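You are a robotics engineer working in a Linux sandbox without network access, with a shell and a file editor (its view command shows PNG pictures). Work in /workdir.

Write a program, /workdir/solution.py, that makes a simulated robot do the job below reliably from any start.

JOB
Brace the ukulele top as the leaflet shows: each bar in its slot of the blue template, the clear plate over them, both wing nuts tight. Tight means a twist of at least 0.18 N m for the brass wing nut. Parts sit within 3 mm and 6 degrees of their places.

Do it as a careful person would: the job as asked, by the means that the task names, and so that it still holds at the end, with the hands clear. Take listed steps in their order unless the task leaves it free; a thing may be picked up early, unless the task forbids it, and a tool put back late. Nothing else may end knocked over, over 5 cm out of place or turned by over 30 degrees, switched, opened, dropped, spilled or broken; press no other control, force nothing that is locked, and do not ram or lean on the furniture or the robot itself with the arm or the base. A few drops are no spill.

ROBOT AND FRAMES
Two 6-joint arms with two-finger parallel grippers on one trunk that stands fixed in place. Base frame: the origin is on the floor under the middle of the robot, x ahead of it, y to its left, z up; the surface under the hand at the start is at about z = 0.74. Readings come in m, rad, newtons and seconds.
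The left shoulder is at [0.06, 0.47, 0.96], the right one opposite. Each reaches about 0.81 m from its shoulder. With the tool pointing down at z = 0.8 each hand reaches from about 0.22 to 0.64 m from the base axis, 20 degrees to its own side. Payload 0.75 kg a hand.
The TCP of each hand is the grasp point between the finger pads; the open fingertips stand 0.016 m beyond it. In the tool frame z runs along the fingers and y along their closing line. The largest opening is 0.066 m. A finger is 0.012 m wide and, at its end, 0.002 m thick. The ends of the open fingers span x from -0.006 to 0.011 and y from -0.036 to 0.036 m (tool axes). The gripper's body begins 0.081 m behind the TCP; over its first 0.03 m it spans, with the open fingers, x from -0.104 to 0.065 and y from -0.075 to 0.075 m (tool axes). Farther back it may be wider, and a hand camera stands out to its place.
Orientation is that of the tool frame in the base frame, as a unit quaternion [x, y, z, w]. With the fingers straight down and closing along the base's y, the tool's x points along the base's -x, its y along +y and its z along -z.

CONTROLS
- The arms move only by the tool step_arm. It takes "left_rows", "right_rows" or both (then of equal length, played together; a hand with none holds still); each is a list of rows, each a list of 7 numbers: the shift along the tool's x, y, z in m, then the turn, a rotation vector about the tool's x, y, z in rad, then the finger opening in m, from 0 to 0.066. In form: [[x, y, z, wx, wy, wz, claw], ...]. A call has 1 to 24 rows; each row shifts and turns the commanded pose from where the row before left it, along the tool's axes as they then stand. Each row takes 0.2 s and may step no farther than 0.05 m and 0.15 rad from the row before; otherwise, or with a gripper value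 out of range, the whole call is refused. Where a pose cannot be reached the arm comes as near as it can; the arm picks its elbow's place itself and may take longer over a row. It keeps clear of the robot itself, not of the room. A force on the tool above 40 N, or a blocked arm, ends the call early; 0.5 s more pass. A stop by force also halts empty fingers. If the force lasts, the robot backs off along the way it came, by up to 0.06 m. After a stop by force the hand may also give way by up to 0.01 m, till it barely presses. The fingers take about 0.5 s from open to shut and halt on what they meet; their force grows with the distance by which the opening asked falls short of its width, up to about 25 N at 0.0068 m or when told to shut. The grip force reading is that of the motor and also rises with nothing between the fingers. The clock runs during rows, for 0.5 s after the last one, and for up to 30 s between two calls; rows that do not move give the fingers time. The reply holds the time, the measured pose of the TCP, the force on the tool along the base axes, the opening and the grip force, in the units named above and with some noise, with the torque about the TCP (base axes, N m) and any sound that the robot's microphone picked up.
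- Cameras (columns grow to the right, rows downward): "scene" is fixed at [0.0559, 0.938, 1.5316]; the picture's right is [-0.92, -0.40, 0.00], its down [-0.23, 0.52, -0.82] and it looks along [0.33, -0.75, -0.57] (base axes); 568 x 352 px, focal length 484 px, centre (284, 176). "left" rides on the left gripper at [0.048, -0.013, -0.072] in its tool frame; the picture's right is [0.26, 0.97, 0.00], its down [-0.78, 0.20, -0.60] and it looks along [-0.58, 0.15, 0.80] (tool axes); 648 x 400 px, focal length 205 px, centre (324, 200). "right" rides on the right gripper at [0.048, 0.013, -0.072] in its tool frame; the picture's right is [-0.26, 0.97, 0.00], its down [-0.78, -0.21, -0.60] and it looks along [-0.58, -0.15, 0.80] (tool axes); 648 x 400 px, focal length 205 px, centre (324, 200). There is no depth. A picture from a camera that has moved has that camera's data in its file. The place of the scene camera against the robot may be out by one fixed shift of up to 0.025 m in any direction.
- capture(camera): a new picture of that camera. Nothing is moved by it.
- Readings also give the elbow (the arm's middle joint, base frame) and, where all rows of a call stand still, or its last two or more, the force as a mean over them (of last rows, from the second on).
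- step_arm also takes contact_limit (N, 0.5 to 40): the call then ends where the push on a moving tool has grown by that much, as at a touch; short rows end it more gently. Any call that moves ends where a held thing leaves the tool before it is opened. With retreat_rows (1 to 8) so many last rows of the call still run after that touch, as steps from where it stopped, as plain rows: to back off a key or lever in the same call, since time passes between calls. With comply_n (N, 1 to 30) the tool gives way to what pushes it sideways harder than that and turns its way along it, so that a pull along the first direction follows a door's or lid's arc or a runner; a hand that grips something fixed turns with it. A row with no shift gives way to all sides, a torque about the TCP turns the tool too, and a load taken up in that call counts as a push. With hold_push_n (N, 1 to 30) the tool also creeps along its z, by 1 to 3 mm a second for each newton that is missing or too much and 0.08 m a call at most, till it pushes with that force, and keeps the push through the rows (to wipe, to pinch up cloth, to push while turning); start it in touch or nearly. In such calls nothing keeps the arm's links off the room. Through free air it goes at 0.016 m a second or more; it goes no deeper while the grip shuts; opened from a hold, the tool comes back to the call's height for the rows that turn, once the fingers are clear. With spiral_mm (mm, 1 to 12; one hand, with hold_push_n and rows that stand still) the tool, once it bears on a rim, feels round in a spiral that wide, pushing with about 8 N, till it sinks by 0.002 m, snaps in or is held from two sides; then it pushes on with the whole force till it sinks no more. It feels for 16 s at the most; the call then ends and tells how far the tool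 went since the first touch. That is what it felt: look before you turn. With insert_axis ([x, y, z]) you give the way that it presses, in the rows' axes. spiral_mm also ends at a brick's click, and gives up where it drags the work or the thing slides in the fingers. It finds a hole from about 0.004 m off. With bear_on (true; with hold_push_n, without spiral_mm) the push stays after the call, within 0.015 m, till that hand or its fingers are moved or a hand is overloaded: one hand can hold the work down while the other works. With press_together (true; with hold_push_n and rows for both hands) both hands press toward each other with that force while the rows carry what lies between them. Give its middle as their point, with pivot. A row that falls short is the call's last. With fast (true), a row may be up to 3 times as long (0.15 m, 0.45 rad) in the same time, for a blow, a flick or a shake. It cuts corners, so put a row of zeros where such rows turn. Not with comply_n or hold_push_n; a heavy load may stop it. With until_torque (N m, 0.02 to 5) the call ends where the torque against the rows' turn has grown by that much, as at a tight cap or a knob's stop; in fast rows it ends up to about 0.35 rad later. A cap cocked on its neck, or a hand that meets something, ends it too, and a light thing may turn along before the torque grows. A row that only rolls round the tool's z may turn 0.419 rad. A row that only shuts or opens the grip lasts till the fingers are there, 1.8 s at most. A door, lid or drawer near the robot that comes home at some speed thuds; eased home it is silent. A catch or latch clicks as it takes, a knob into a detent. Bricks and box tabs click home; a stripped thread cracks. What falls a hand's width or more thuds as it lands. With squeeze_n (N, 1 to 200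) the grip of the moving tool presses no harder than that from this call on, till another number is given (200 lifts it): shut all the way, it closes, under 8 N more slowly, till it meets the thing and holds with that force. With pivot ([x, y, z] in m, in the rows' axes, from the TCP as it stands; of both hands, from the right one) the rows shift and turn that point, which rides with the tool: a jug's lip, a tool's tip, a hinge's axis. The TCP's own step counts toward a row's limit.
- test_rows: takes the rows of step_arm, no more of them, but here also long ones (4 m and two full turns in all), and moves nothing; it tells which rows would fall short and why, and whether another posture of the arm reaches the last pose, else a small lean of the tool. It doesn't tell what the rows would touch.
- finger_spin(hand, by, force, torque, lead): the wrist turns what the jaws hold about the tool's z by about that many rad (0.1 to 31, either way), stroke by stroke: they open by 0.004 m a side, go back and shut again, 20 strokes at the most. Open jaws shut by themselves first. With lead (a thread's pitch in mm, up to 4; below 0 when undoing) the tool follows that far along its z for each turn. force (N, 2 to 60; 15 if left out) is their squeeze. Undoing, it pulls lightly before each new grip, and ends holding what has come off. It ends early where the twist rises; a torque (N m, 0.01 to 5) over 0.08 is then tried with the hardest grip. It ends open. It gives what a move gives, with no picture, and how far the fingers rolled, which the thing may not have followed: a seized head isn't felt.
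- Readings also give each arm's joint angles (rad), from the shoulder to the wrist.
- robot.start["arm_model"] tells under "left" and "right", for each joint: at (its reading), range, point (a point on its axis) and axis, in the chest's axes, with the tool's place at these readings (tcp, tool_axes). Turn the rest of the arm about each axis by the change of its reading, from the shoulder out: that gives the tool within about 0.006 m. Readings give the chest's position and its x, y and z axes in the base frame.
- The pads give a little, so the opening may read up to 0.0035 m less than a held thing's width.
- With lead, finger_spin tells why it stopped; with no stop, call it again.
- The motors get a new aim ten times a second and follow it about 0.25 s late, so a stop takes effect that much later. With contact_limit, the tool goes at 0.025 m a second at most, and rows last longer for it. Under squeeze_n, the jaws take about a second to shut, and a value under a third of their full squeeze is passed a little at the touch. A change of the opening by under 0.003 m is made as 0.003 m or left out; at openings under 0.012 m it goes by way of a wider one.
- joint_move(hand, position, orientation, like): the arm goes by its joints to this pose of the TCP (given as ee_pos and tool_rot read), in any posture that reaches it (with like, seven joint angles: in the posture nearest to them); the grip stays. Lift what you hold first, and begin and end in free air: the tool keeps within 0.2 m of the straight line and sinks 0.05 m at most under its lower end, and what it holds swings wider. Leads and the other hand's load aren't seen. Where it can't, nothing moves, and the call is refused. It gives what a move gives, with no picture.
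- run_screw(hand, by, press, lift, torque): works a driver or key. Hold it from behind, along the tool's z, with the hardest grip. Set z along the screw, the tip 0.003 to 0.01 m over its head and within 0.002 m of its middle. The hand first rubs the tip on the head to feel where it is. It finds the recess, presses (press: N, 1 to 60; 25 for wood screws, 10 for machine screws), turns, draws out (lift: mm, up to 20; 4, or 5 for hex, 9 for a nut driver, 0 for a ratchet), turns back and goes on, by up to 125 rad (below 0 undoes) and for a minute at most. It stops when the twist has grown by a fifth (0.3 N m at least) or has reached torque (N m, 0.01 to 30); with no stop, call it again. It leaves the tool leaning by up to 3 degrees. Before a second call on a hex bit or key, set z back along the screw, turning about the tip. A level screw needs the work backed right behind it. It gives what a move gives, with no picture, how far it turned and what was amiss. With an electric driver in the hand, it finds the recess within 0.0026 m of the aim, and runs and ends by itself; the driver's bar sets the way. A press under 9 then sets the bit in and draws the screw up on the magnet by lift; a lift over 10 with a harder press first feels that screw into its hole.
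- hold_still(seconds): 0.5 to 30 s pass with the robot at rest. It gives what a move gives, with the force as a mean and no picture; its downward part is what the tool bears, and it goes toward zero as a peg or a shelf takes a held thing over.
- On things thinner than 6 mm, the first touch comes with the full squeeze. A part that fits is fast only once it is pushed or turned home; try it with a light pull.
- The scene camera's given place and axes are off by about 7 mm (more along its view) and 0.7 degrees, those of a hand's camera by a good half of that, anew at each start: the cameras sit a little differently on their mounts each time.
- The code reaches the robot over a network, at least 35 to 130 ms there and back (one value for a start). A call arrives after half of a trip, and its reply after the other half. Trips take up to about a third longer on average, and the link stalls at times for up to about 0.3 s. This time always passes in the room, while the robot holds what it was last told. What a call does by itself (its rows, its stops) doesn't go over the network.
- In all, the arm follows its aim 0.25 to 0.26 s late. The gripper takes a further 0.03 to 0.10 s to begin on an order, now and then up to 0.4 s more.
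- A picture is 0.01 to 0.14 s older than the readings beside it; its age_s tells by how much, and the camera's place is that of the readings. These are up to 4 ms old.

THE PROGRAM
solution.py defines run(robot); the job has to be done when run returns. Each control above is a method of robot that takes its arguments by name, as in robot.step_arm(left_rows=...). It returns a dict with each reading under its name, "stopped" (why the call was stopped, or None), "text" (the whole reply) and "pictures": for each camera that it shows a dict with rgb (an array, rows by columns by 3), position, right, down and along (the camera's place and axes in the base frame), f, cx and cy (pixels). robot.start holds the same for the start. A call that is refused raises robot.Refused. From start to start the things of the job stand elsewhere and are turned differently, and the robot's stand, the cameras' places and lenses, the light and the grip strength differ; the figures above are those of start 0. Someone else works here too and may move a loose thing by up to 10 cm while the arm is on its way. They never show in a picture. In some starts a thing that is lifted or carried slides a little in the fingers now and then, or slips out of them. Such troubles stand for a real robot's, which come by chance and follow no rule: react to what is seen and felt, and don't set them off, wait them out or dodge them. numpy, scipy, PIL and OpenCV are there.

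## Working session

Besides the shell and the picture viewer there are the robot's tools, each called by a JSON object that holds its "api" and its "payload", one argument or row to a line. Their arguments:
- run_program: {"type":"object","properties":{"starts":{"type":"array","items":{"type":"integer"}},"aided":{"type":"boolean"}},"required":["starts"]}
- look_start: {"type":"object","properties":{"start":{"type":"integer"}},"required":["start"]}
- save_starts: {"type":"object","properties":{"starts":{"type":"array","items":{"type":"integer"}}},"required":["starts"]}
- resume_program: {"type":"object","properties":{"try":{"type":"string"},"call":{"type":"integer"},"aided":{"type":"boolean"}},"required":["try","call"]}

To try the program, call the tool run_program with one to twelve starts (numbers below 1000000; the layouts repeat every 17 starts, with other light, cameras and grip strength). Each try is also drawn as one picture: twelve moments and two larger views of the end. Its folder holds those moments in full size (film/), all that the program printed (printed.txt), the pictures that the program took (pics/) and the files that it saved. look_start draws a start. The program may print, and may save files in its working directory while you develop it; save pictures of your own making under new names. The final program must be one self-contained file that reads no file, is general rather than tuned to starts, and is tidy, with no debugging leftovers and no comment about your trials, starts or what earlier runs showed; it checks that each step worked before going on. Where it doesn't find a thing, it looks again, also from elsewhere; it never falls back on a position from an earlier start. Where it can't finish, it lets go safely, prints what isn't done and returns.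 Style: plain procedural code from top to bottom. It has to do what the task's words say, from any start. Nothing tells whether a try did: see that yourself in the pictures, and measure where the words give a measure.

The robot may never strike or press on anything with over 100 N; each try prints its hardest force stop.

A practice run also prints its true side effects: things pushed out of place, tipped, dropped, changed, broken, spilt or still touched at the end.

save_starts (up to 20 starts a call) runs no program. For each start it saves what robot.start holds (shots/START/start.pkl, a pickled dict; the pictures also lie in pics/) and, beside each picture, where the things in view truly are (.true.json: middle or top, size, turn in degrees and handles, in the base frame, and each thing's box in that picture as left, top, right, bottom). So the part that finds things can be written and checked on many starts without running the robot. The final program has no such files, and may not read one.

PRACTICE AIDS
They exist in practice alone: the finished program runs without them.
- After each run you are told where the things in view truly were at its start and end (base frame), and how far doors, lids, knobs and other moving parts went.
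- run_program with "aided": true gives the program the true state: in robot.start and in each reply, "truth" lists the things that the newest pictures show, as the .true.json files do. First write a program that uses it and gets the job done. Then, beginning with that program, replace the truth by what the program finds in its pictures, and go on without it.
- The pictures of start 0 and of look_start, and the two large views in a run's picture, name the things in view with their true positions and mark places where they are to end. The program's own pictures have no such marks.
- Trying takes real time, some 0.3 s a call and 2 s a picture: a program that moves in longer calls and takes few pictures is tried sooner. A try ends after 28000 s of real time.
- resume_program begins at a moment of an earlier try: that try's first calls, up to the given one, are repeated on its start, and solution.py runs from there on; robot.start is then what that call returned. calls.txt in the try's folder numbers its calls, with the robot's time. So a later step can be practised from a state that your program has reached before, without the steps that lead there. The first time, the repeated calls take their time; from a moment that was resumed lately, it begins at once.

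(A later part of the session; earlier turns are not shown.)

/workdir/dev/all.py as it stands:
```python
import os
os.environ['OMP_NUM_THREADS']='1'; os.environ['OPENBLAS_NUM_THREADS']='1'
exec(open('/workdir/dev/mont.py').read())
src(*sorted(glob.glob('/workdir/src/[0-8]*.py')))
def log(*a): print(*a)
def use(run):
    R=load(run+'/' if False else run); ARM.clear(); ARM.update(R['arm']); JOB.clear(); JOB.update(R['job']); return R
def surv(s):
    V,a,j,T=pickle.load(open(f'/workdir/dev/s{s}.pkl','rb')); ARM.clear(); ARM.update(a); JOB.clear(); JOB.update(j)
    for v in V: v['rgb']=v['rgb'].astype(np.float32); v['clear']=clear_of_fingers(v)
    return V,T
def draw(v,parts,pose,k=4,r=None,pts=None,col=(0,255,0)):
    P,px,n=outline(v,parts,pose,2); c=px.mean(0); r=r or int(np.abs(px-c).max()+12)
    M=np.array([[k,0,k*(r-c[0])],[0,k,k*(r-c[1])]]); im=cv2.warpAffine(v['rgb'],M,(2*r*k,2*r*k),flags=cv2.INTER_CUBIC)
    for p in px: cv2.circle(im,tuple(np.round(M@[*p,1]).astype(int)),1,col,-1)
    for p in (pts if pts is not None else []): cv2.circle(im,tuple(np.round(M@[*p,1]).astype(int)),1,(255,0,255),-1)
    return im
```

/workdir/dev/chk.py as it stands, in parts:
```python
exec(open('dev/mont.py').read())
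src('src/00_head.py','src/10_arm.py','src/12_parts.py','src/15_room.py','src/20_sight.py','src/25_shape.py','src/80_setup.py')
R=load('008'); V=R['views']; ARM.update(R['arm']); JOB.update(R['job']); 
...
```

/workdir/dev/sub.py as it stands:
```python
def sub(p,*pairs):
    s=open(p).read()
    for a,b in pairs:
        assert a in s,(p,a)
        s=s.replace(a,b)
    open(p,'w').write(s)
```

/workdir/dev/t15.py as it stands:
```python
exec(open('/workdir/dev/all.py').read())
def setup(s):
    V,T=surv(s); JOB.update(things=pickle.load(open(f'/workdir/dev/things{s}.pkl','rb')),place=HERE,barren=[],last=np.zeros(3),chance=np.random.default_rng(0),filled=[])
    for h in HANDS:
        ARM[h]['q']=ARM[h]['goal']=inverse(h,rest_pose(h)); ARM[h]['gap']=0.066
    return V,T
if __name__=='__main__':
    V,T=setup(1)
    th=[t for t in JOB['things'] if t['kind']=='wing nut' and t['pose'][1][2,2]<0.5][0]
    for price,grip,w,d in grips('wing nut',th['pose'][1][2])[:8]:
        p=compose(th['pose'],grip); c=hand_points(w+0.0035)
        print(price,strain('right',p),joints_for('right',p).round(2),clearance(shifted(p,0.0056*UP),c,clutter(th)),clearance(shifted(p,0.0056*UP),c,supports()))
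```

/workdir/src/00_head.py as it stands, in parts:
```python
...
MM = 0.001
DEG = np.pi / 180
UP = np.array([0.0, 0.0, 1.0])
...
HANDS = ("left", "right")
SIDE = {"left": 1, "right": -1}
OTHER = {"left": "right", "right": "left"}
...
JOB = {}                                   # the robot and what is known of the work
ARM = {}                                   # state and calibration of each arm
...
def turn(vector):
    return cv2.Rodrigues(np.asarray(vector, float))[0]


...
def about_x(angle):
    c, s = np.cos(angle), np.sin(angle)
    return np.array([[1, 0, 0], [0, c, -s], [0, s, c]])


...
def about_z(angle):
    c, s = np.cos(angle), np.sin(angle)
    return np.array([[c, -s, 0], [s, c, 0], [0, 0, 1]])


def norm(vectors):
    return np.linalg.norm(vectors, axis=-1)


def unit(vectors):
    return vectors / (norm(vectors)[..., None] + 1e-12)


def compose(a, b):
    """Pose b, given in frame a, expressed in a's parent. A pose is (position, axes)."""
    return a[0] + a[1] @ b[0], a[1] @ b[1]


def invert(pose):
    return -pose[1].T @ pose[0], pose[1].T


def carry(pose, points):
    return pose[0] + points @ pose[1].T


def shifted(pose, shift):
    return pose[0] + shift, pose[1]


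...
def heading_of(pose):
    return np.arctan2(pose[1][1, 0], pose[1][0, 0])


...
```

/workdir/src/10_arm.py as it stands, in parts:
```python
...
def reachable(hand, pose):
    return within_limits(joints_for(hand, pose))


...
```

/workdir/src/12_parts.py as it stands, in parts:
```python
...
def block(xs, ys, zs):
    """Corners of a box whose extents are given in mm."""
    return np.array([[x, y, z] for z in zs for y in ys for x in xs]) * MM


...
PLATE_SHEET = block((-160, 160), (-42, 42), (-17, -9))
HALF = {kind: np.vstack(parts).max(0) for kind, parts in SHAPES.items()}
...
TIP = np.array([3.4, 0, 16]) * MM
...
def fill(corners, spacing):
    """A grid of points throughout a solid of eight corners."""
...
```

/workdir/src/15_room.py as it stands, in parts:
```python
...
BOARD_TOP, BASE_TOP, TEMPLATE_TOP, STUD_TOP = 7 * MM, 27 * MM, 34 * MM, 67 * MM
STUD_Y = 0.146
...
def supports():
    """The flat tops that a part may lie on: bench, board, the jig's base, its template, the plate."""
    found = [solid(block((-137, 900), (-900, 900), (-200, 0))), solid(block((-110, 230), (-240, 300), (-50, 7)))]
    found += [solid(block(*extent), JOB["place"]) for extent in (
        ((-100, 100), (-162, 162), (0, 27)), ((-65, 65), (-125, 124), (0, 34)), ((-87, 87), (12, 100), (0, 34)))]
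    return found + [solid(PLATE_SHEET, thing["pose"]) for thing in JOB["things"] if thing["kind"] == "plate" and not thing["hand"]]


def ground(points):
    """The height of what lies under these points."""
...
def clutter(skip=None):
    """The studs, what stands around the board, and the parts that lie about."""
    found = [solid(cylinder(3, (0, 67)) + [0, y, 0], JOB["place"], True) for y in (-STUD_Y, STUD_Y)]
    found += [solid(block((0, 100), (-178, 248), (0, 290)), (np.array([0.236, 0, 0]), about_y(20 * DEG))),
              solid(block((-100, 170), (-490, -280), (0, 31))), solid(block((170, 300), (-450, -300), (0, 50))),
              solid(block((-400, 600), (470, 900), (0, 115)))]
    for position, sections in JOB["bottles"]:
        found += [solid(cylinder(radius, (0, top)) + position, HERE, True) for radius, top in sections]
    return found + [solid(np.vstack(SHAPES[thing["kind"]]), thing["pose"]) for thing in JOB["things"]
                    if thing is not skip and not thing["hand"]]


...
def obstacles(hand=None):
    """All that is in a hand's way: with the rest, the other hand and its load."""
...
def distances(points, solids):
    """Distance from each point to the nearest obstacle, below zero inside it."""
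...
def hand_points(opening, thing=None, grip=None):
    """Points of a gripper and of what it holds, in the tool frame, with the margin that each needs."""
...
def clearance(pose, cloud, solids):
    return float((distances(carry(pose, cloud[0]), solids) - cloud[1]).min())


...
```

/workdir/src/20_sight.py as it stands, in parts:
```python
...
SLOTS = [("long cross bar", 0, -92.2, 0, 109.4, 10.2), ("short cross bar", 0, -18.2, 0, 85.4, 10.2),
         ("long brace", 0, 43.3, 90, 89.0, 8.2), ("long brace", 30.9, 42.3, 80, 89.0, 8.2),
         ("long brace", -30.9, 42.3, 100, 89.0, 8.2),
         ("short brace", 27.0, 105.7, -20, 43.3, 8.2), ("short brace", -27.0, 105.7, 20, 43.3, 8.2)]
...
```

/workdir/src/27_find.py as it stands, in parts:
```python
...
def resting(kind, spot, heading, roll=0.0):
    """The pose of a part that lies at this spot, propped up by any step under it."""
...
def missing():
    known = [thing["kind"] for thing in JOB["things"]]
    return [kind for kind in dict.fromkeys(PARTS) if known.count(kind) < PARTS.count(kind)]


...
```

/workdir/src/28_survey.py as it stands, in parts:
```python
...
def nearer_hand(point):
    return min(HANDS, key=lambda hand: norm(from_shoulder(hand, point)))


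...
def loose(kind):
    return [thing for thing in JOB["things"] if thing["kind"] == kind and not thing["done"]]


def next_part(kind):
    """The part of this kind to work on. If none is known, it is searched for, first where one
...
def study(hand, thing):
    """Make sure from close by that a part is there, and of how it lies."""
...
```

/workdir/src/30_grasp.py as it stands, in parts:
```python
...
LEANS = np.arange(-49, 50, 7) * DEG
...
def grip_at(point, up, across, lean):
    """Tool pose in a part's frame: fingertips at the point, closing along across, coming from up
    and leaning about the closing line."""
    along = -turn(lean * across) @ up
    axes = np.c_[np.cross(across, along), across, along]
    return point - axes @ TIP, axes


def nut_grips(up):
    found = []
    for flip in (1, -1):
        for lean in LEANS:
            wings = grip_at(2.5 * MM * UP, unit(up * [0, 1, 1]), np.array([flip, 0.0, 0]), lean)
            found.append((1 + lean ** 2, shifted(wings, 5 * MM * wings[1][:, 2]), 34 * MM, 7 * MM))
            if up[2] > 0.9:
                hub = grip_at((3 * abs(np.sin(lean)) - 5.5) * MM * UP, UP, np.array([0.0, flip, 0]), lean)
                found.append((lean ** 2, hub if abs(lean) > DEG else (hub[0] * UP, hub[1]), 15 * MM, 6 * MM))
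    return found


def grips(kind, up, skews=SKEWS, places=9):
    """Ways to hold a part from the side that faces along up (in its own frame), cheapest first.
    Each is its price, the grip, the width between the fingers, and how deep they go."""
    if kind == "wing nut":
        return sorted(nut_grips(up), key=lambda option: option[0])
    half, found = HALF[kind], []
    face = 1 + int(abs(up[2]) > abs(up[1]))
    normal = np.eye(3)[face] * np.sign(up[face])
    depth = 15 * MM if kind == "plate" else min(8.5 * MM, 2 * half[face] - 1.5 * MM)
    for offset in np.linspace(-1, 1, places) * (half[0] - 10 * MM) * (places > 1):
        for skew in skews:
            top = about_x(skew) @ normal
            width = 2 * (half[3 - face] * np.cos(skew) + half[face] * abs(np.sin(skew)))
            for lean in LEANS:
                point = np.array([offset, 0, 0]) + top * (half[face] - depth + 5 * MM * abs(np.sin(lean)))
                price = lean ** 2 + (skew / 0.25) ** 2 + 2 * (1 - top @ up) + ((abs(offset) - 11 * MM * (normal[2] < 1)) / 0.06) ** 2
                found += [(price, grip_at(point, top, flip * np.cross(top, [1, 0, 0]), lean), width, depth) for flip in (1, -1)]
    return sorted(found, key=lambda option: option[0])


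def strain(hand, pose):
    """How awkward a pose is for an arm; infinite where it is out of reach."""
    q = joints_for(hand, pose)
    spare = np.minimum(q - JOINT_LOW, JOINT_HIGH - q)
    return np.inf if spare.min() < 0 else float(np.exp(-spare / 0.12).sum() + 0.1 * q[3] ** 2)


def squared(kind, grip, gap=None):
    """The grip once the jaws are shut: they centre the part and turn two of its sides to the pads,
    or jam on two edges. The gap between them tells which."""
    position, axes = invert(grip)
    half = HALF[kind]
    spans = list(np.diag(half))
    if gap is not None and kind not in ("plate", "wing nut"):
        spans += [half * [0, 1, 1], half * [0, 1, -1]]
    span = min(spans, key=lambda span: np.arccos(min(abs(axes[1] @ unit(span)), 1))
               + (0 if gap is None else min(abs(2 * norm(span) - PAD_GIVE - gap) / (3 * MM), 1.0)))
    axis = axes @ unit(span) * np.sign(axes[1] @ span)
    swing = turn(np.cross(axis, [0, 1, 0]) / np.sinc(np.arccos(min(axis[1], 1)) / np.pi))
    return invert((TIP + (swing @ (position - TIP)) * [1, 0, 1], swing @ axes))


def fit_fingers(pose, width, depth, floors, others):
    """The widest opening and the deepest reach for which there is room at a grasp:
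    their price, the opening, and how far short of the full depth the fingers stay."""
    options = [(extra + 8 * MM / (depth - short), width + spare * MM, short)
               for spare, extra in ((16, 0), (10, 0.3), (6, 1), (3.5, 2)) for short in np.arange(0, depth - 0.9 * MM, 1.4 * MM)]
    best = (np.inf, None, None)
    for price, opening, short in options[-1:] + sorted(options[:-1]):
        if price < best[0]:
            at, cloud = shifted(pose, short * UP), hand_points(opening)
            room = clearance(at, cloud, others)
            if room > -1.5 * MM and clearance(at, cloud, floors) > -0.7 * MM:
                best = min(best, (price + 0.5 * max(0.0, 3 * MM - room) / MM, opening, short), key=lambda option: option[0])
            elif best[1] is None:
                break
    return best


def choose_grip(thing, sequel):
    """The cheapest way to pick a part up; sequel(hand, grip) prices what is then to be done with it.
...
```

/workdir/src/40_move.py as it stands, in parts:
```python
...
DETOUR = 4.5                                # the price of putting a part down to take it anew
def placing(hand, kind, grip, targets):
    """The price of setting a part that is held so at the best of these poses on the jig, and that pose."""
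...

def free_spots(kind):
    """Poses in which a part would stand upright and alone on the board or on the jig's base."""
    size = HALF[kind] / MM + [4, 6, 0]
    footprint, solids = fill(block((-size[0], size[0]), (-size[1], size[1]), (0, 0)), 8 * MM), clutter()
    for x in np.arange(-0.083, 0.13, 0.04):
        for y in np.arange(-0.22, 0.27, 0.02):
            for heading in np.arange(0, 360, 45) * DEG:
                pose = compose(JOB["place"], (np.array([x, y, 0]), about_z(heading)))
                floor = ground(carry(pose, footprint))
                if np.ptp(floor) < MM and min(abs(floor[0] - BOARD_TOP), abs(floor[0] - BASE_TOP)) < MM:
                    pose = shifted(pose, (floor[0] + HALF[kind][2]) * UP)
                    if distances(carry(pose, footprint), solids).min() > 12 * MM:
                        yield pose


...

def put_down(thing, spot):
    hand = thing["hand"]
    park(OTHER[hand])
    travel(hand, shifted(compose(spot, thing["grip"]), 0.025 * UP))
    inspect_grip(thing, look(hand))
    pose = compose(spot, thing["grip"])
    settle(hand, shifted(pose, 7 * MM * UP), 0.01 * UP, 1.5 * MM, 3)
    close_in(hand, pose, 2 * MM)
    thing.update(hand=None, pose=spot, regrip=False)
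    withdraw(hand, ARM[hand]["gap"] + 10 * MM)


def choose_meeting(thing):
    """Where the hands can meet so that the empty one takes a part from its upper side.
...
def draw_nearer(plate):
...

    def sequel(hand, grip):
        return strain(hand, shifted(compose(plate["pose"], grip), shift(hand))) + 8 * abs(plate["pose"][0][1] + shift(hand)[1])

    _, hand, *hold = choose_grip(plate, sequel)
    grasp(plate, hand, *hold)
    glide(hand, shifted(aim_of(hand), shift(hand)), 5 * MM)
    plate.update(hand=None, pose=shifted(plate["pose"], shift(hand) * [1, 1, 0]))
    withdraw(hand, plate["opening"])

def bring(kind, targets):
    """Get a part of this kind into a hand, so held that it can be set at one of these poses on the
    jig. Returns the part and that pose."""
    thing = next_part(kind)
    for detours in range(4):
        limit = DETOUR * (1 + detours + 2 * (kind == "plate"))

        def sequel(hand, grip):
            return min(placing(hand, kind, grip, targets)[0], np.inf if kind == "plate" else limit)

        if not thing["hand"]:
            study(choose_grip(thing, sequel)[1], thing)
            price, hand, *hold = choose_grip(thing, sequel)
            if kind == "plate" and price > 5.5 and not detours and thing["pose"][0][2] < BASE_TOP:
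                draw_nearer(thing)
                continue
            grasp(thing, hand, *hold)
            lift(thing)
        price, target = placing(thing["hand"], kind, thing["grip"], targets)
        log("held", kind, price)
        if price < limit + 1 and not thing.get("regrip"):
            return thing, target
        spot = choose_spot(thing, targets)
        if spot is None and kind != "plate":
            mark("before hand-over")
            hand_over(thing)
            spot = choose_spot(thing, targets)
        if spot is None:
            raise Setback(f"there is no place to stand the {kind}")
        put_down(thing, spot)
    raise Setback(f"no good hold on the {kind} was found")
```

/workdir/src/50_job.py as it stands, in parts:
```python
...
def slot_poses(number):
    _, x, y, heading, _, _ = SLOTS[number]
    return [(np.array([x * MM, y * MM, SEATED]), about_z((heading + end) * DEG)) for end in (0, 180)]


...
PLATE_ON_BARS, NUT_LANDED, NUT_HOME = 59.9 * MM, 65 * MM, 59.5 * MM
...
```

View /tmp/m.png

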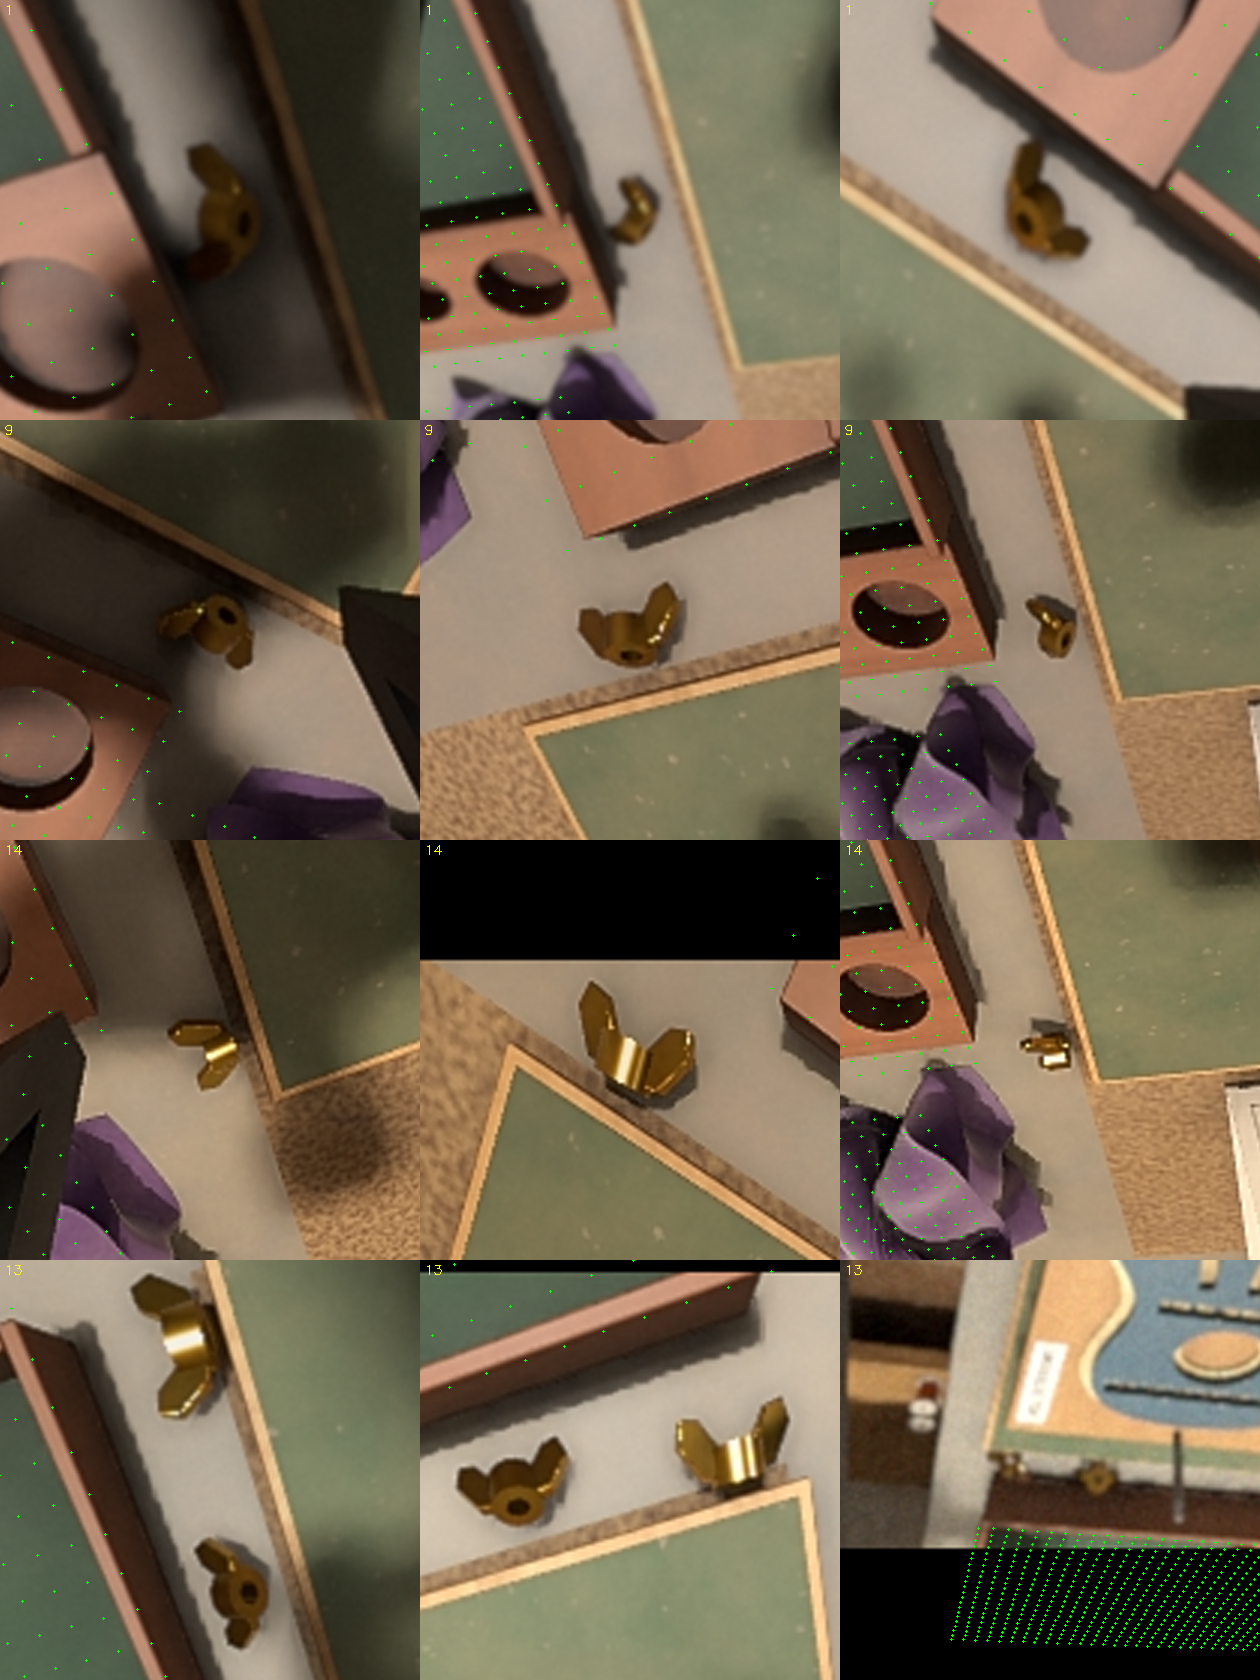

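```bash
cd /workdir && cat > /tmp/e.py <<'E'
exec(open('/workdir/dev/sub.py').read())
import re
s=open('src/30_grasp.py').read()
a=s.index('def nut_grips'); b=s.index('def grips(')
s=s[:a]+'''def nut_grips(up, skews):
    """A nut is held by its wing tips, or, where it stands upright, by its hub."""
    found, normal = [], unit(up * [0, 1, 1])
    for flip in (1, -1):
        for lean in LEANS:
            for skew in skews:
                swing = turn(skew * np.cross(normal, [1, 0, 0]))
                wings = grip_at(2.5 * MM * UP, swing @ normal, flip * swing[:, 0], lean)
                beyond = 3.5 * MM + HALF["wing nut"][0] * abs(wings[1][0, 2])
                price = 1 + lean ** 2 + (skew / 0.3) ** 2 + 8 * (1 - swing @ normal @ up)
                found.append((price, shifted(wings, beyond * wings[1][:, 2]), 34 * MM, 5 * MM))
            if up[2] > 0.9:
                hub = grip_at((3 * abs(np.sin(lean)) - 5.5) * MM * UP, UP, np.array([0.0, flip, 0]), lean)
                found.append((lean ** 2, hub if abs(lean) > DEG else (hub[0] * UP, hub[1]), 15 * MM, 6 * MM))
    return found


'''+s[b:]
open('src/30_grasp.py','w').write(s)
sub('src/30_grasp.py',
('sorted(nut_grips(up), key','sorted(nut_grips(up, skews), key'),
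('''    or jam on two edges. The gap between them tells which."""''','''    or jam on two edges. The gap between them tells which. A nut's wing tips stay as they are."""'''),
('''    return invert((TIP + (swing''','''    if kind == "wing nut" and span[0]:
        swing = np.eye(3)
    return invert((TIP + (swing'''),
('for short in np.arange(0, depth - 0.9 * MM, 1.4 * MM)]','for short in np.linspace(0, depth - 1.2 * MM, int(depth / (1.3 * MM)) + 1)]'),
)
s=open('src/40_move.py').read()
a=s.index('def free_spots'); b=s.index('def put_down')
s=s[:a]+'''def outlook(hand, kind, grip, targets, detour=DETOUR):
    """The price of what is left to do with a part that is held so."""
    return min(placing(hand, kind, grip, targets)[0], detour + 2 * (1 + grip[1][2, 2]))


def free_spots(kind):
    """Spots and headings at which a part would lie flat and alone on the board or on the jig's base."""
    size = (PLATE_SHEET.max(0) if kind == "plate" else HALF[kind]) / MM + (8 if kind == "wing nut" else 5)
    footprint, solids = fill(block((-size[0], size[0]), (-size[1], size[1]), (0, 0)), 8 * MM), clutter()
    tops = np.array([BOARD_TOP] if kind == "wing nut" else [BOARD_TOP, BASE_TOP])
    for x in np.arange(-0.083, 0.17, 0.04):
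        for y in np.arange(-0.22, 0.27, 0.02):
            for heading in np.arange(0, 360, 45) * DEG:
                pose = compose(JOB["place"], (np.array([x, y, 0]), about_z(heading)))
                points = carry(pose, footprint)
                floor = ground(points)
                if np.ptp(floor) < MM and abs(floor[0] - tops).min() < MM and distances(points + (floor[0] + 6 * MM) * UP, solids).min() > 12 * MM:
                    yield pose[0], heading_of(pose)


def choose_spot(thing, targets):
    """The pose in which to put a held part down so that it can be taken anew and set at a target;
    None if the grip allows none. A nut let go at a small tilt falls upright; one that is held
    from too far below goes on its side, in the open."""
    kind, hand, grip = thing["kind"], thing["hand"], thing["grip"]
    cloud, solids, best = hand_points(ARM[hand]["gap"] + 10 * MM), obstacles(), (np.inf, None)
    spots, wide = list(free_spots(kind)), hand_points(0.045)
    for roll in np.array([0, 15, -15, 28, -28, 125, -125] if kind == "wing nut" else [0]) * DEG:
        end = roll * (abs(roll) > 1)
        sequels = sorted([(price + outlook(taker, kind, other, targets), taker, other)
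                          for price, other, _, _ in grips(kind, about_x(end)[2], [0], 1) for taker in HANDS], key=lambda sequel: sequel[0])
        for spot, heading in spots:
            release = resting(kind, spot, heading, roll)
            pose, lying = compose(release, grip), resting(kind, spot, heading, end)
            total = strain(hand, pose) + 3 * (roll - end) ** 2 + ("brace" in kind and release[0][2] > BASE_TOP)
            if (total + sequels[0][0] < best[0] and pose[1][2, 2] < -0.4 and reachable(hand, shifted(pose, 0.03 * UP))
                    and clearance(pose, cloud, solids) > -1.5 * MM):
                for price, taker, other in sequels:
                    again = compose(lying, other)
                    if total + price > best[0]:
                        break
                    if total + price + strain(taker, again) < best[0] and clearance(shifted(again, 3 * MM * UP), wide, solids) > -1.5 * MM:
                        best = total + price + strain(taker, again), release
    log("spot", kind, best[0], best[1] and show(best[1]))
    return best[1]


'''+s[b:]
open('src/40_move.py','w').write(s)
sub('src/40_move.py',
('''    for detours in range(4):''','''    for detours in range(5):'''),
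('''
        def sequel(hand, grip):
            return min(placing(hand, kind, grip, targets)[0], np.inf if kind == "plate" else limit)

        if not thing["hand"]:
            study(choose_grip(thing, sequel)[1], thing)
            price, hand, *hold = choose_grip(thing, sequel)
''','''        if not thing["hand"]:
            study(nearer_hand(thing["pose"][0]), thing)
            price, hand, *hold = choose_grip(thing, lambda hand, grip: outlook(hand, kind, grip, targets, limit))
'''),
('if spot is None and kind != "plate":','if spot is None and kind not in ("plate", "wing nut"):'),
)
E
python3 /tmp/e.py && cat > dev/t14.py <<'E'
exec(open('/workdir/dev/t15.py').read().split("if __name__")[0])
NAME={'brass wing nut':'wing nut','clear clamping plate':'plate'}
def show(pose):
    a = pose[1]
    return f"({pose[0][0]*1000:.0f},{pose[0][1]*1000:.0f},{pose[0][2]*1000:.0f} y{np.degrees(np.arctan2(a[1,0],a[0,0])):.0f} p{np.degrees(np.arcsin(a[2,0])):.0f} r{np.degrees(np.arctan2(a[2,1],a[2,2])):.0f})"
def log(*a): pass
FIX={4:('short cross bar',(251,290),76,90),13:('long brace',(254,328),-67,0),14:('wing nut',(201,-255),-174,-90)}
for s in map(int,sys.argv[1:]):
    V,T=setup(s)
    if s in FIX:
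        k,p,y,r=FIX[s]; JOB['things']=[t for t in JOB['things'] if not(t['kind']==k and (norm(t['pose'][0][:2]-np.array(p)*MM)<0.02 or t['pose'][0][2]>0.03))]
        JOB['things'].append(dict(kind=k,pose=resting(k,np.array([*p,0])*MM,y*DEG,r*DEG),share=.5,hand=None,grip=None,done=False,tries=0))
    print('LAYOUT',s,JOB['jig'][0].round(3),missing())
    seq=[(SLOTS[n][0],slot_poses(n)) for n in range(7)]+[('plate',[((STUD_TOP + 17 * MM) * UP, about_z(angle * DEG)) for angle in (90, -90)])]+[('wing nut',[(np.array([0, y, STUD_TOP + HALF["wing nut"][2]]), about_z(angle * DEG)) for angle in range(0, 360, 45)]) for y in (-STUD_Y,STUD_Y)]
    for kind,targets in seq:
        if not loose(kind): continue
        th=next_part(kind); tg=None
        for detours in range(5):
            t=time.time(); limit=DETOUR*(1+detours+2*(kind=='plate'))
            try: price,hand,grip,op,depth=choose_grip(th,lambda hand, grip: outlook(hand, kind, grip, targets, limit))
            except Setback as e: print('  ',kind,show(th['pose']),e); break
            g=squared(kind,grip); pp,tg=placing(hand,kind,g,targets)
            line_=f"  {'   '*detours}{kind} {show(th['pose'])} {hand} price {price:.1f} place {pp:.1f} grip {show(grip)} op {op*1000:.0f} d {depth*1000:.1f} {time.time()-t:.1f}s"
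            if kind=='plate' and price>5.5 and not detours:
                print(line_,'DRAW'); 
                def shift(hand): return np.array([-0.022, 0.065 * SIDE[hand], 0.001])
                def sequel(hand, grip): return strain(hand, shifted(compose(th["pose"], grip), shift(hand))) + 8 * abs(th["pose"][0][1] + shift(hand)[1])
                price,hand,grip,op,depth=choose_grip(th,sequel); print('     draw',price,hand,show(grip),depth); th['pose']=shifted(th['pose'],shift(hand)*[1,1,0]); continue
            if pp<limit+1:
                if price>2.5 or detours: print(line_)
                break
            th.update(hand=hand,grip=g); ARM[hand]['gap']=0.01; t=time.time()
            spot=choose_spot(th,targets)
            if spot is None:
                try:
                    part,g2,op2=choose_meeting(th); line_+=f"\n      meet {show(part)} g2 {show(g2)} {time.time()-t:.1f}s"; t=time.time()
                    th.update(hand=OTHER[hand],grip=squared(kind,g2)); ARM[OTHER[hand]]['gap']=0.01
                    spot=choose_spot(th,targets)
                except Setback as e: line_+=f"\n      {e}"
            line_+=f" -> spot {spot and show(spot)} {time.time()-t:.1f}s"
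            for h in HANDS: ARM[h]['gap']=0.066
            print(line_,flush=True)
            if spot is None: break
            th.update(hand=None,pose=spot if spot[1][2,2]<0.5 else resting(kind,spot[0],heading_of(spot)))
        th.update(hand=None,done=True,pose=tg if tg is not None else targets[0])
        if kind=='plate': th['pose']=(PLATE_ON_BARS*UP,th['pose'][1])
E
(python3 dev/t14.py 1 2 4 5 6 7 > /tmp/a.txt 2>&1 & python3 dev/t14.py 8 9 11 13 14 16 > /tmp/b.txt 2>&1; wait); cat /tmp/a.txt /tmp/b.txt
```

```text
LAYOUT 1 [ 0.438 -0.011  0.74 ] []
  long cross bar (205,238,14 y90 p0 r0) left price 8.0 place inf grip (38,3,16 y178 p7 r-166) op 28 d 6.1 2.6s -> spot (-83,-60,34 y90 p0 r0) 0.8s
     long cross bar (-83,-60,34 y90 p0 r0) right price 1.0 place 0.1 grip (1,0,15 y180 p-7 r180) op 25 d 8.5 1.1s
  short cross bar (160,238,14 y90 p0 r0) left price 6.1 place 3.8 grip (39,2,16 y178 p14 r-173) op 27 d 6.1 4.1s
  plate (176,-1,24 y90 p0 r0) right price 10.3 place 3.5 grip (-48,4,15 y14 p24 r149) op 42 d 7.5 3.0s DRAW
     draw 7.66980830810076 right (-83,4,16 y-162 p-39 r-153) 0.009981818181818182
     plate (154,-66,24 y90 p0 r0) right price 3.3 place 0.4 grip (-11,2,11 y7 p27 r164) op 40 d 12.5 1.1s
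   wing nut (126,-262,6 y155 p0 r-125) neither hand can get at the wing nut
LAYOUT 2 [0.455 0.09  0.74 ] []
  long brace (107,312,4 y-4 p0 r-90) left price 14.4 place inf grip (-16,-17,-5 y173 p3 r69) op 18 d 2.3 10.3s
      meet (-70,-107,138 y-146 p11 r-59) g2 (26,0,16 y0 p-14 r-180) 3.1s -> spot (-83,-60,34 y-90 p0 r0) 0.8s
     long brace (-83,-60,34 y-90 p0 r0) left price 1.1 place 0.0 grip (1,0,15 y180 p-7 r180) op 23 d 8.5 2.0s
  plate (175,-1,24 y90 p0 r0) left price 4.7 place 0.4 grip (11,3,13 y169 p26 r-157) op 41 d 10.0 1.4s
  wing nut (178,-219,16 y95 p0 r0) right price 8.2 place inf grip (0,9,12 y-90 p28 r-180) op 50 d 5.0 0.4s -> spot (-3,-200,16 y90 p0 r0) 4.0s
     wing nut (-3,-200,16 y90 p0 r0) right price 1.5 place 0.1 grip (1,0,11 y180 p-7 r180) op 31 d 6.0 0.2s
  wing nut (-50,-215,16 y132 p0 r0) right price 5.9 place inf grip (0,0,10 y180 p0 r180) op 31 d 6.0 0.4s -> spot (-83,-220,16 y0 p0 r0) 5.0s
     wing nut (-83,-220,16 y0 p0 r0) right price 10.4 place inf grip (0,0,10 y180 p0 r180) op 31 d 6.0 0.4s -> spot (-83,-220,16 y0 p0 r0) 5.1s
        wing nut (-83,-220,16 y0 p0 r0) right price 14.9 place inf grip (0,0,10 y180 p0 r180) op 31 d 6.0 0.4s -> spot (-83,-220,16 y0 p0 r0) 5.1s
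           wing nut (-83,-220,16 y0 p0 r0) right price 19.4 place inf grip (0,0,10 y180 p0 r180) op 31 d 6.0 0.3s -> spot (-83,-220,16 y0 p0 r0) 4.0s
              wing nut (-83,-220,16 y0 p0 r0) right price 23.9 place inf grip (0,0,10 y180 p0 r180) op 31 d 6.0 0.3s -> spot (-83,-220,16 y0 p0 r0) 3.9s
LAYOUT 4 [ 0.407 -0.119  0.74 ] []
  long cross bar (206,238,14 y90 p0 r0) left price 7.8 place inf grip (38,3,16 y178 p7 r-166) op 28 d 6.1 2.1s -> spot (37,240,14 y90 p0 r0) 0.8s
     long cross bar (37,240,14 y90 p0 r0) right price 6.0 place 1.3 grip (-22,5,14 y11 p26 r157) op 29 d 6.1 3.4s
   short cross bar (251,290,5 y76 p0 r90) neither hand can get at the short cross bar
  long brace (109,265,14 y101 p0 r0) left price 5.6 place inf grip (5,0,14 y180 p7 r180) op 23 d 8.5 4.8s -> spot (157,260,14 y180 p0 r0) 1.0s
     long brace (157,260,14 y180 p0 r0) left price 2.9 place 1.4 grip (12,0,12 y180 p35 r180) op 23 d 8.5 1.8s
LAYOUT 5 [0.42  0.013 0.74 ] []
  long cross bar (204,242,14 y90 p0 r0) left price 6.5 place inf grip (38,2,14 y179 p7 r-173) op 27 d 8.5 2.3s -> spot (-83,-60,34 y90 p0 r0) 0.6s
     long cross bar (-83,-60,34 y90 p0 r0) right price 1.0 place 0.0 grip (3,0,14 y180 p0 r180) op 25 d 8.5 0.8s
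  plate (177,1,24 y90 p0 r0) right price 4.1 place 1.0 grip (-31,2,10 y10 p34 r163) op 40 d 12.5 1.0s
  wing nut (59,-262,6 y1 p0 r125) right price 10.5 place inf grip (0,7,-8 y90 p48 r-0) op 50 d 5.0 0.5s -> spot (37,-220,13 y0 p0 r125) 3.6s
     wing nut (37,-220,13 y0 p0 r125) right price 14.4 place inf grip (0,10,-5 y90 p69 r-0) op 50 d 5.0 0.5s -> spot (-43,-200,13 y45 p0 r125) 3.5s
        wing nut (-43,-200,13 y45 p0 r125) right price 19.1 place inf grip (0,14,-2 y90 p90 r-0) op 50 d 3.7 0.6s -> spot (-83,-200,18 y90 p0 r28) 3.3s
           wing nut (-83,-200,16 y90 p0 r0) right price 19.4 place inf grip (0,0,10 y180 p0 r180) op 31 d 6.0 0.4s -> spot (-3,-200,16 y90 p0 r0) 4.9s
              wing nut (-3,-200,16 y90 p0 r0) right price 23.8 place inf grip (0,0,10 y180 p0 r180) op 31 d 6.0 0.3s -> spot (-3,-200,16 y90 p0 r0) 5.1s
LAYOUT 6 [0.31  0.043 0.74 ] []
  long brace (142,303,14 y0 p-0 r-109) left price 14.2 place inf grip (3,-12,-7 y180 p0 r62) op 21 d 5.5 10.4s
      meet (-69,-49,140 y58 p-31 r-70) g2 (-37,0,16 y180 p-21 r180) 2.0s -> spot (117,-180,14 y90 p0 r0) 0.9s
     long brace (117,-180,14 y90 p0 r0) right price 1.2 place 0.2 grip (-5,0,14 y-0 p7 r-180) op 23 d 8.5 1.8s
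  wing nut (-13,-262,6 y4 p0 r125) right price 10.7 place inf grip (0,11,-5 y-90 p-41 r0) op 50 d 5.0 0.5s -> spot (-83,-200,13 y-90 p0 r125) 3.7s
     wing nut (-83,-200,13 y-90 p0 r125) right price 14.5 place inf grip (0,10,-5 y90 p69 r-0) op 50 d 5.0 0.6s -> spot (37,-200,13 y45 p0 r125) 3.6s
        wing nut (37,-200,13 y45 p0 r125) right price 18.9 place inf grip (0,13,1 y-90 p-69 r0) op 50 d 5.0 0.6s -> spot (37,-200,13 y45 p0 r125) 3.6s
           wing nut (37,-200,13 y45 p0 r125) right price 23.4 place inf grip (0,13,1 y-90 p-69 r0) op 50 d 5.0 0.6s -> spot (37,-200,13 y45 p0 r125) 3.6s
              wing nut (37,-200,13 y45 p0 r125) right price 27.9 place inf grip (0,13,1 y-90 p-69 r0) op 50 d 5.0 0.6s -> spot (37,-200,13 y45 p0 r125) 3.6s
LAYOUT 7 [ 0.404 -0.038  0.74 ] []
  long cross bar (207,238,14 y90 p0 r0) left price 6.1 place inf grip (-1,2,15 y-1 p-7 r173) op 27 d 8.5 2.5s -> spot (-83,-60,34 y90 p0 r0) 0.6s
     long cross bar (-83,-60,34 y90 p0 r0) right price 1.0 place 0.0 grip (3,0,14 y180 p0 r180) op 25 d 8.5 0.8s
  long brace (-133,253,7 y106 p0 r180) left price 9.5 place inf grip (-17,0,-14 y0 p-21 r-0) op 23 d 8.5 3.5s
      meet (9,28,135 y168 p-62 r-89) g2 (15,0,13 y-0 p28 r-180) 8.2s -> spot (117,-180,14 y90 p0 r0) 0.8s
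     long brace (117,-180,14 y90 p0 r0) right price 1.3 place 0.2 grip (-5,0,14 y-0 p7 r-180) op 23 d 8.5 1.7s
  plate (175,-1,24 y90 p0 r0) right price 3.5 place 0.8 grip (-29,2,11 y7 p27 r164) op 40 d 12.5 1.0s
  wing nut (170,-232,16 y108 p0 r0) right price 6.1 place inf grip (0,0,10 y180 p0 r180) op 31 d 6.0 0.3s -> spot (37,-220,16 y0 p0 r0) 4.8s
     wing nut (37,-220,16 y0 p0 r0) right price 10.4 place inf grip (0,0,10 y180 p0 r180) op 31 d 6.0 0.4s -> spot (37,-220,16 y0 p0 r0) 5.0s
        wing nut (37,-220,16 y0 p0 r0) right price 14.9 place inf grip (0,0,10 y180 p0 r180) op 31 d 6.0 0.3s -> spot (37,-220,16 y0 p0 r0) 5.0s
           wing nut (37,-220,16 y0 p0 r0) right price 19.4 place inf grip (0,0,10 y180 p0 r180) op 31 d 6.0 0.3s -> spot (37,-220,16 y0 p0 r0) 4.9s
              wing nut (37,-220,16 y0 p0 r0) right price 23.9 place inf grip (0,0,10 y180 p0 r180) op 31 d 6.0 0.3s -> spot (37,-220,16 y0 p0 r0) 4.9s
LAYOUT 8 [ 0.371 -0.054  0.74 ] []
  long cross bar (207,237,14 y90 p0 r0) left price 6.0 place inf grip (-1,2,15 y-1 p-7 r173) op 27 d 8.5 4.6s
      the hands cannot meet to turn the long cross bar upright -> spot None 2.3s
  short cross bar (161,237,14 y90 p0 r0) left price 4.6 place 1.8 grip (-17,2,15 y3 p21 r173) op 27 d 7.3 5.0s
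LAYOUT 9 [0.482 0.091 0.74 ] []
  long cross bar (209,237,14 y90 p0 r0) left price 3.8 place 0.8 grip (-7,3,13 y3 p14 r166) op 28 d 8.5 2.5s
  plate (176,-1,24 y90 p0 r0) left price 3.9 place 0.8 grip (29,2,11 y173 p27 r-164) op 40 d 12.5 1.2s
   wing nut (176,-260,6 y-0 p0 r125) neither hand can get at the wing nut
LAYOUT 11 [ 0.458 -0.026  0.74 ] []
   long cross bar (204,308,5 y0 p0 r-90) neither hand can get at the long cross bar
  short cross bar (162,238,14 y90 p0 r0) left price 6.3 place inf grip (21,2,14 y179 p7 r-173) op 27 d 8.5 3.8s -> spot (-83,-40,34 y90 p0 r0) 0.9s
     short cross bar (-83,-40,34 y90 p0 r0) right price 1.3 place 0.3 grip (-7,0,14 y-0 p14 r-180) op 25 d 8.5 1.4s
  plate (176,-1,24 y90 p0 r0) right price 12.3 place 5.0 grip (-65,4,16 y10 p18 r150) op 42 d 7.5 2.4s DRAW
Traceback (most recent call last):
  File "/workdir/dev/t14.py", line 28, in <module>
    price,hand,grip,op,depth=choose_grip(th,sequel); print('     draw',price,hand,show(grip),depth); th['pose']=shifted(th['pose'],shift(hand)*[1,1,0]); continue
                             ~~~~~~~~~~~^^^^^^^^^^^
  File "/workdir/src/30_grasp.py", line 115, in choose_grip
    raise Setback(f"neither hand can get at the {kind}")
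Setback: neither hand can get at the plate
```

```bash
cd /workdir && cat > /tmp/e.py <<'E'
exec(open('/workdir/dev/sub.py').read())
sub('src/40_move.py',
('detour + 2 * (1 + grip[1][2, 2]))','detour * (2 + grip[1][2, 2]))'),
('''    tops = np.array([BOARD_TOP] if kind == "wing nut" else [BOARD_TOP, BASE_TOP])
''',''),
('abs(floor[0] - tops).min() < MM and','min(abs(floor[0] - BOARD_TOP), abs(floor[0] - BASE_TOP)) < MM and'),
('+ ("brace" in kind and release[0][2] > BASE_TOP)','+ (release[0][2] > BASE_TOP) * (("brace" in kind) + 20 * abs(roll))'),
('''    spots, wide = list(free_spots(kind)), hand_points(0.045)
''','''    spots = list(free_spots(kind))
'''),
('''taker, other)
                          for price, other, _, _ in grips''','''taker, other, hand_points(width + 12 * MM))
                          for price, other, width, _ in grips'''),
('for price, taker, other in sequels:','for price, taker, other, opened in sequels:'),
('3 * MM * UP), wide, solids)','3 * MM * UP), opened, solids)'),
)
sub('src/30_grasp.py',
('wings = grip_at(2.5 * MM * UP, swing @ normal,','wings = grip_at(2.5 * MM * (UP + abs(np.sin(lean)) * normal), swing @ normal,'))
sub('src/15_room.py',('block((0, 100), (-178, 248), (0, 290)), (np.array([0.236, 0, 0])','block((0, 100), (-180, 243), (0, 290)), (np.array([0.239, 0, 0])'))
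E
python3 /tmp/e.py; cat > dev/t17.py <<'E'
exec(open('/workdir/dev/t14.py').read().split("for s in map")[0])
def why(th,n=6):
    out=[]; kind=th['kind']
    cl=clutter(th); fl=supports()
    for price,grip,w,d in grips(kind,th['pose'][1][2]):
        for hand in HANDS:
            p=compose(th['pose'],grip)
            if strain(hand,p)<np.inf and reachable(hand,shifted(p,0.04*UP)):
                c=hand_points(w+0.0035); at=shifted(p,(d-0.0012)*UP)
                a,b=clearance(at,c,cl),clearance(at,c,fl)
                out.append((min(a+0.0015,b+0.0007),price,hand,grip,a,b,at,c))
    out.sort(key=lambda o:-o[0]); print(kind,show(th['pose']),len(out),'reachable')
    for _,price,hand,grip,a,b,at,c in out[:n]:
        P=carry(at,c[0]); i=np.argmin(distances(P,cl)-c[1]); j=np.argmin(distances(P,fl)-c[1])
        print(f'   {price:.1f} {hand} {show(grip)} clutter {a*1000:.1f} at {np.round(P[i]*1000)} tool {np.round(c[0][i]*1000)} floor {b*1000:.1f} at {np.round(P[j]*1000)} tool {np.round(c[0][j]*1000)}')
for s,k,p in [(1,'wing nut',(126,-262)),(9,'wing nut',(176,-260)),(16,'wing nut',(140,-256)),(4,'short cross bar',(251,290)),(11,'long cross bar',(204,308)),(13,'long brace',(254,328)),(14,'wing nut',(201,-255))]:
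    V,T=setup(s)
    if s in FIX:
        k,p,y,r=FIX[s]; JOB['things']=[t for t in JOB['things'] if not(t['kind']==k and (norm(t['pose'][0][:2]-np.array(p)*MM)<0.02 or t['pose'][0][2]>0.03))]
        JOB['things'].append(dict(kind=k,pose=resting(k,np.array([*p,0])*MM,y*DEG,r*DEG),share=.5,hand=None,grip=None,done=False,tries=0))
    print('LAYOUT',s); why(min(loose(k),key=lambda t:norm(t['pose'][0][:2]-np.array(p)*MM)),4)
E
python3 dev/t17.py
```

```text
LAYOUT 1
wing nut (126,-262,6 y155 p0 r-125) 153 reachable
   1.3 right (1,-5,-8 y-88 p41 r5) clutter -3.2 at [ 147. -281.   28.] tool [ 13. -29.  -3.] floor -0.6 at [ 109. -253.    0.] tool [-2. 21. 16.]
   1.3 right (1,-10,-3 y92 p-41 r-5) clutter -4.7 at [ 146. -283.   28.] tool [-8. 29. -3.] floor -0.6 at [ 109. -253.    0.] tool [  8. -21.  16.]
   1.2 right (1,-6,-7 y-89 p48 r6) clutter -4.9 at [ 146. -283.   27.] tool [ 13. -29.  -3.] floor -0.5 at [ 109. -252.    1.] tool [-2. 21. 16.]
   2.0 right (2,-8,-3 y96 p-34 r-10) clutter -2.3 at [ 145. -280.   31.] tool [-8. 29. -3.] floor -4.6 at [ 110. -255.   -4.] tool [  8. -21.  16.]
LAYOUT 9
wing nut (176,-260,6 y-0 p0 r125) 55 reachable
   2.0 right (-2,8,-3 y71 p75 r32) clutter -9.3 at [ 142. -286.   25.] tool [ 18.  30. -21.] floor -4.6 at [ 159. -264.   -4.] tool [ 8. 21. 16.]
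   3.0 right (-2,4,-3 y85 p61 r25) clutter -6.9 at [ 126. -283.   27.] tool [ 21.  41. -31.] floor -8.7 at [ 161. -265.   -8.] tool [ 8. 21. 16.]
   3.0 right (-2,7,3 y-95 p-61 r-25) clutter -8.3 at [ 126. -287.   26.] tool [-18. -41. -31.] floor -8.7 at [ 161. -265.   -8.] tool [ -2. -21.  16.]
   3.1 right (-3,5,-3 y77 p68 r33) clutter -10.1 at [ 127. -287.   25.] tool [ 21.  41. -31.] floor -8.6 at [ 161. -264.   -8.] tool [ 8. 21. 16.]
LAYOUT 16
wing nut (140,-256,7 y4 p-18 r89) 41 reachable
   2.6 right (-3,8,2 y-70 p68 r-179) clutter -3.1 at [ 104. -285.   31.] tool [ 18.  37. -21.] floor -0.4 at [ 120. -261.    1.] tool [ 8. 21. 16.]
   2.6 right (-2,6,8 y110 p-68 r179) clutter -4.2 at [ 105. -288.   30.] tool [-15. -37. -21.] floor -0.4 at [ 120. -261.    1.] tool [ -2. -21.  16.]
   3.8 right (-2,4,6 y90 p-89 r152) clutter -2.7 at [ 101. -279.   30.] tool [-15. -37. -21.] floor -4.7 at [ 122. -265.   -4.] tool [ -2. -21.  16.]
   3.8 right (-3,5,0 y-64 p75 r-178) clutter -5.3 at [ 102. -282.   27.] tool [ 18.  37. -21.] floor -4.8 at [ 122. -262.   -4.] tool [ 8. 21. 16.]
LAYOUT 4
short cross bar (251,290,5 y76 p0 r90) 246 reachable
   6.4 left (-17,12,-8 y-168 p8 r-56) clutter -5.2 at [181. 342. 102.] tool [-75.  14. -91.] floor -2.1 at [229. 269.   6.] tool [11. 15.  7.]
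   6.4 left (-9,12,-8 y-168 p8 r-56) clutter -7.2 at [181. 336.  99.] tool [-60.  14. -91.] floor -0.1 at [231. 277.   6.] tool [11. 15.  7.]
   6.4 left (-1,12,-8 y-168 p8 r-56) clutter -8.1 at [183. 343.  99.] tool [-60.  14. -91.] floor 0.8 at [242. 287.   2.] tool [ 8. 11. 16.]
   4.1 left (-7,12,-7 y-174 p3 r-62) clutter -8.6 at [184. 335.  95.] tool [-45.  28. -91.] floor 0.6 at [231. 278.   9.] tool [11. 15.  7.]
LAYOUT 11
long cross bar (204,308,5 y0 p0 r-90) 779 reachable
   1.3 left (-36,-15,-4 y160 p5 r77) clutter -2.4 at [121. 329.  70.] tool [ 31.  35. -52.] floor -2.7 at [166. 298.   5.] tool [  8. -11.  16.]
   1.4 left (-45,-14,-4 y166 p3 r76) clutter -1.4 at [122. 329.  70.] tool [ 27.  35. -46.] floor -2.7 at [155. 298.   5.] tool [  8. -11.  16.]
   4.3 left (-11,-10,-6 y-25 p-13 r-65) clutter -0.8 at [164. 265.  23.] tool [-18.  32. -31.] floor -2.7 at [203. 298.   4.] tool [ 2. 11. 16.]
   2.8 left (-19,-14,-5 y140 p14 r74) clutter -2.9 at [157. 275.  18.] tool [ 18. -27. -21.] floor -2.7 at [189. 298.   4.] tool [  8. -11.  16.]
LAYOUT 13
long brace (254,328,7 y-67 p0 r0) 1285 reachable
   1.3 left (-13,4,16 y-173 p-27 r-164) clutter 10.6 at [196. 361. 113.] tool [  2. -64. -81.] floor 8.8 at [256. 343.  10.] tool [ 8.  9. 16.]
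   1.2 left (-11,4,15 y-175 p-20 r-165) clutter 10.9 at [220. 356.  68.] tool [ 14. -33. -40.] floor 8.8 at [256. 343.  10.] tool [ 8.  9. 16.]
   1.2 left (-20,4,15 y-175 p-20 r-165) clutter 11.7 at [221. 356.  72.] tool [  5. -33. -40.] floor 8.8 at [253. 351.  10.] tool [ 8.  9. 16.]
   1.1 left (-9,4,15 y-177 p-14 r-166) clutter 11.2 at [200. 353. 117.] tool [ 16. -64. -81.] floor 8.8 at [256. 343.  10.] tool [ 8.  9. 16.]
LAYOUT 14
wing nut (201,-255,8 y-174 p0 r-90) 88 reachable
   1.3 right (1,-12,2 y97 p76 r-180) clutter -1.0 at [ 169. -278.   27.] tool [ 16.  33. -12.] floor 1.9 at [ 182. -263.    3.] tool [ 8. 21. 16.]
   1.9 right (2,-8,-1 y90 p90 r-166) clutter 0.2 at [ 160. -277.   31.] tool [ 18.  37. -21.] floor -2.1 at [ 183. -254.   -1.] tool [-2. 21. 16.]
   1.9 right (2,-8,6 y-90 p-90 r166) clutter -2.9 at [ 161. -280.   31.] tool [-15. -37. -21.] floor -2.1 at [ 184. -264.   -1.] tool [ -2. -21.  16.]
   1.4 right (1,-12,3 y97 p69 r-180) clutter -3.2 at [ 169. -281.   25.] tool [ 16.  33. -12.] floor 1.9 at [ 182. -262.    3.] tool [ 8. 21. 16.]
```

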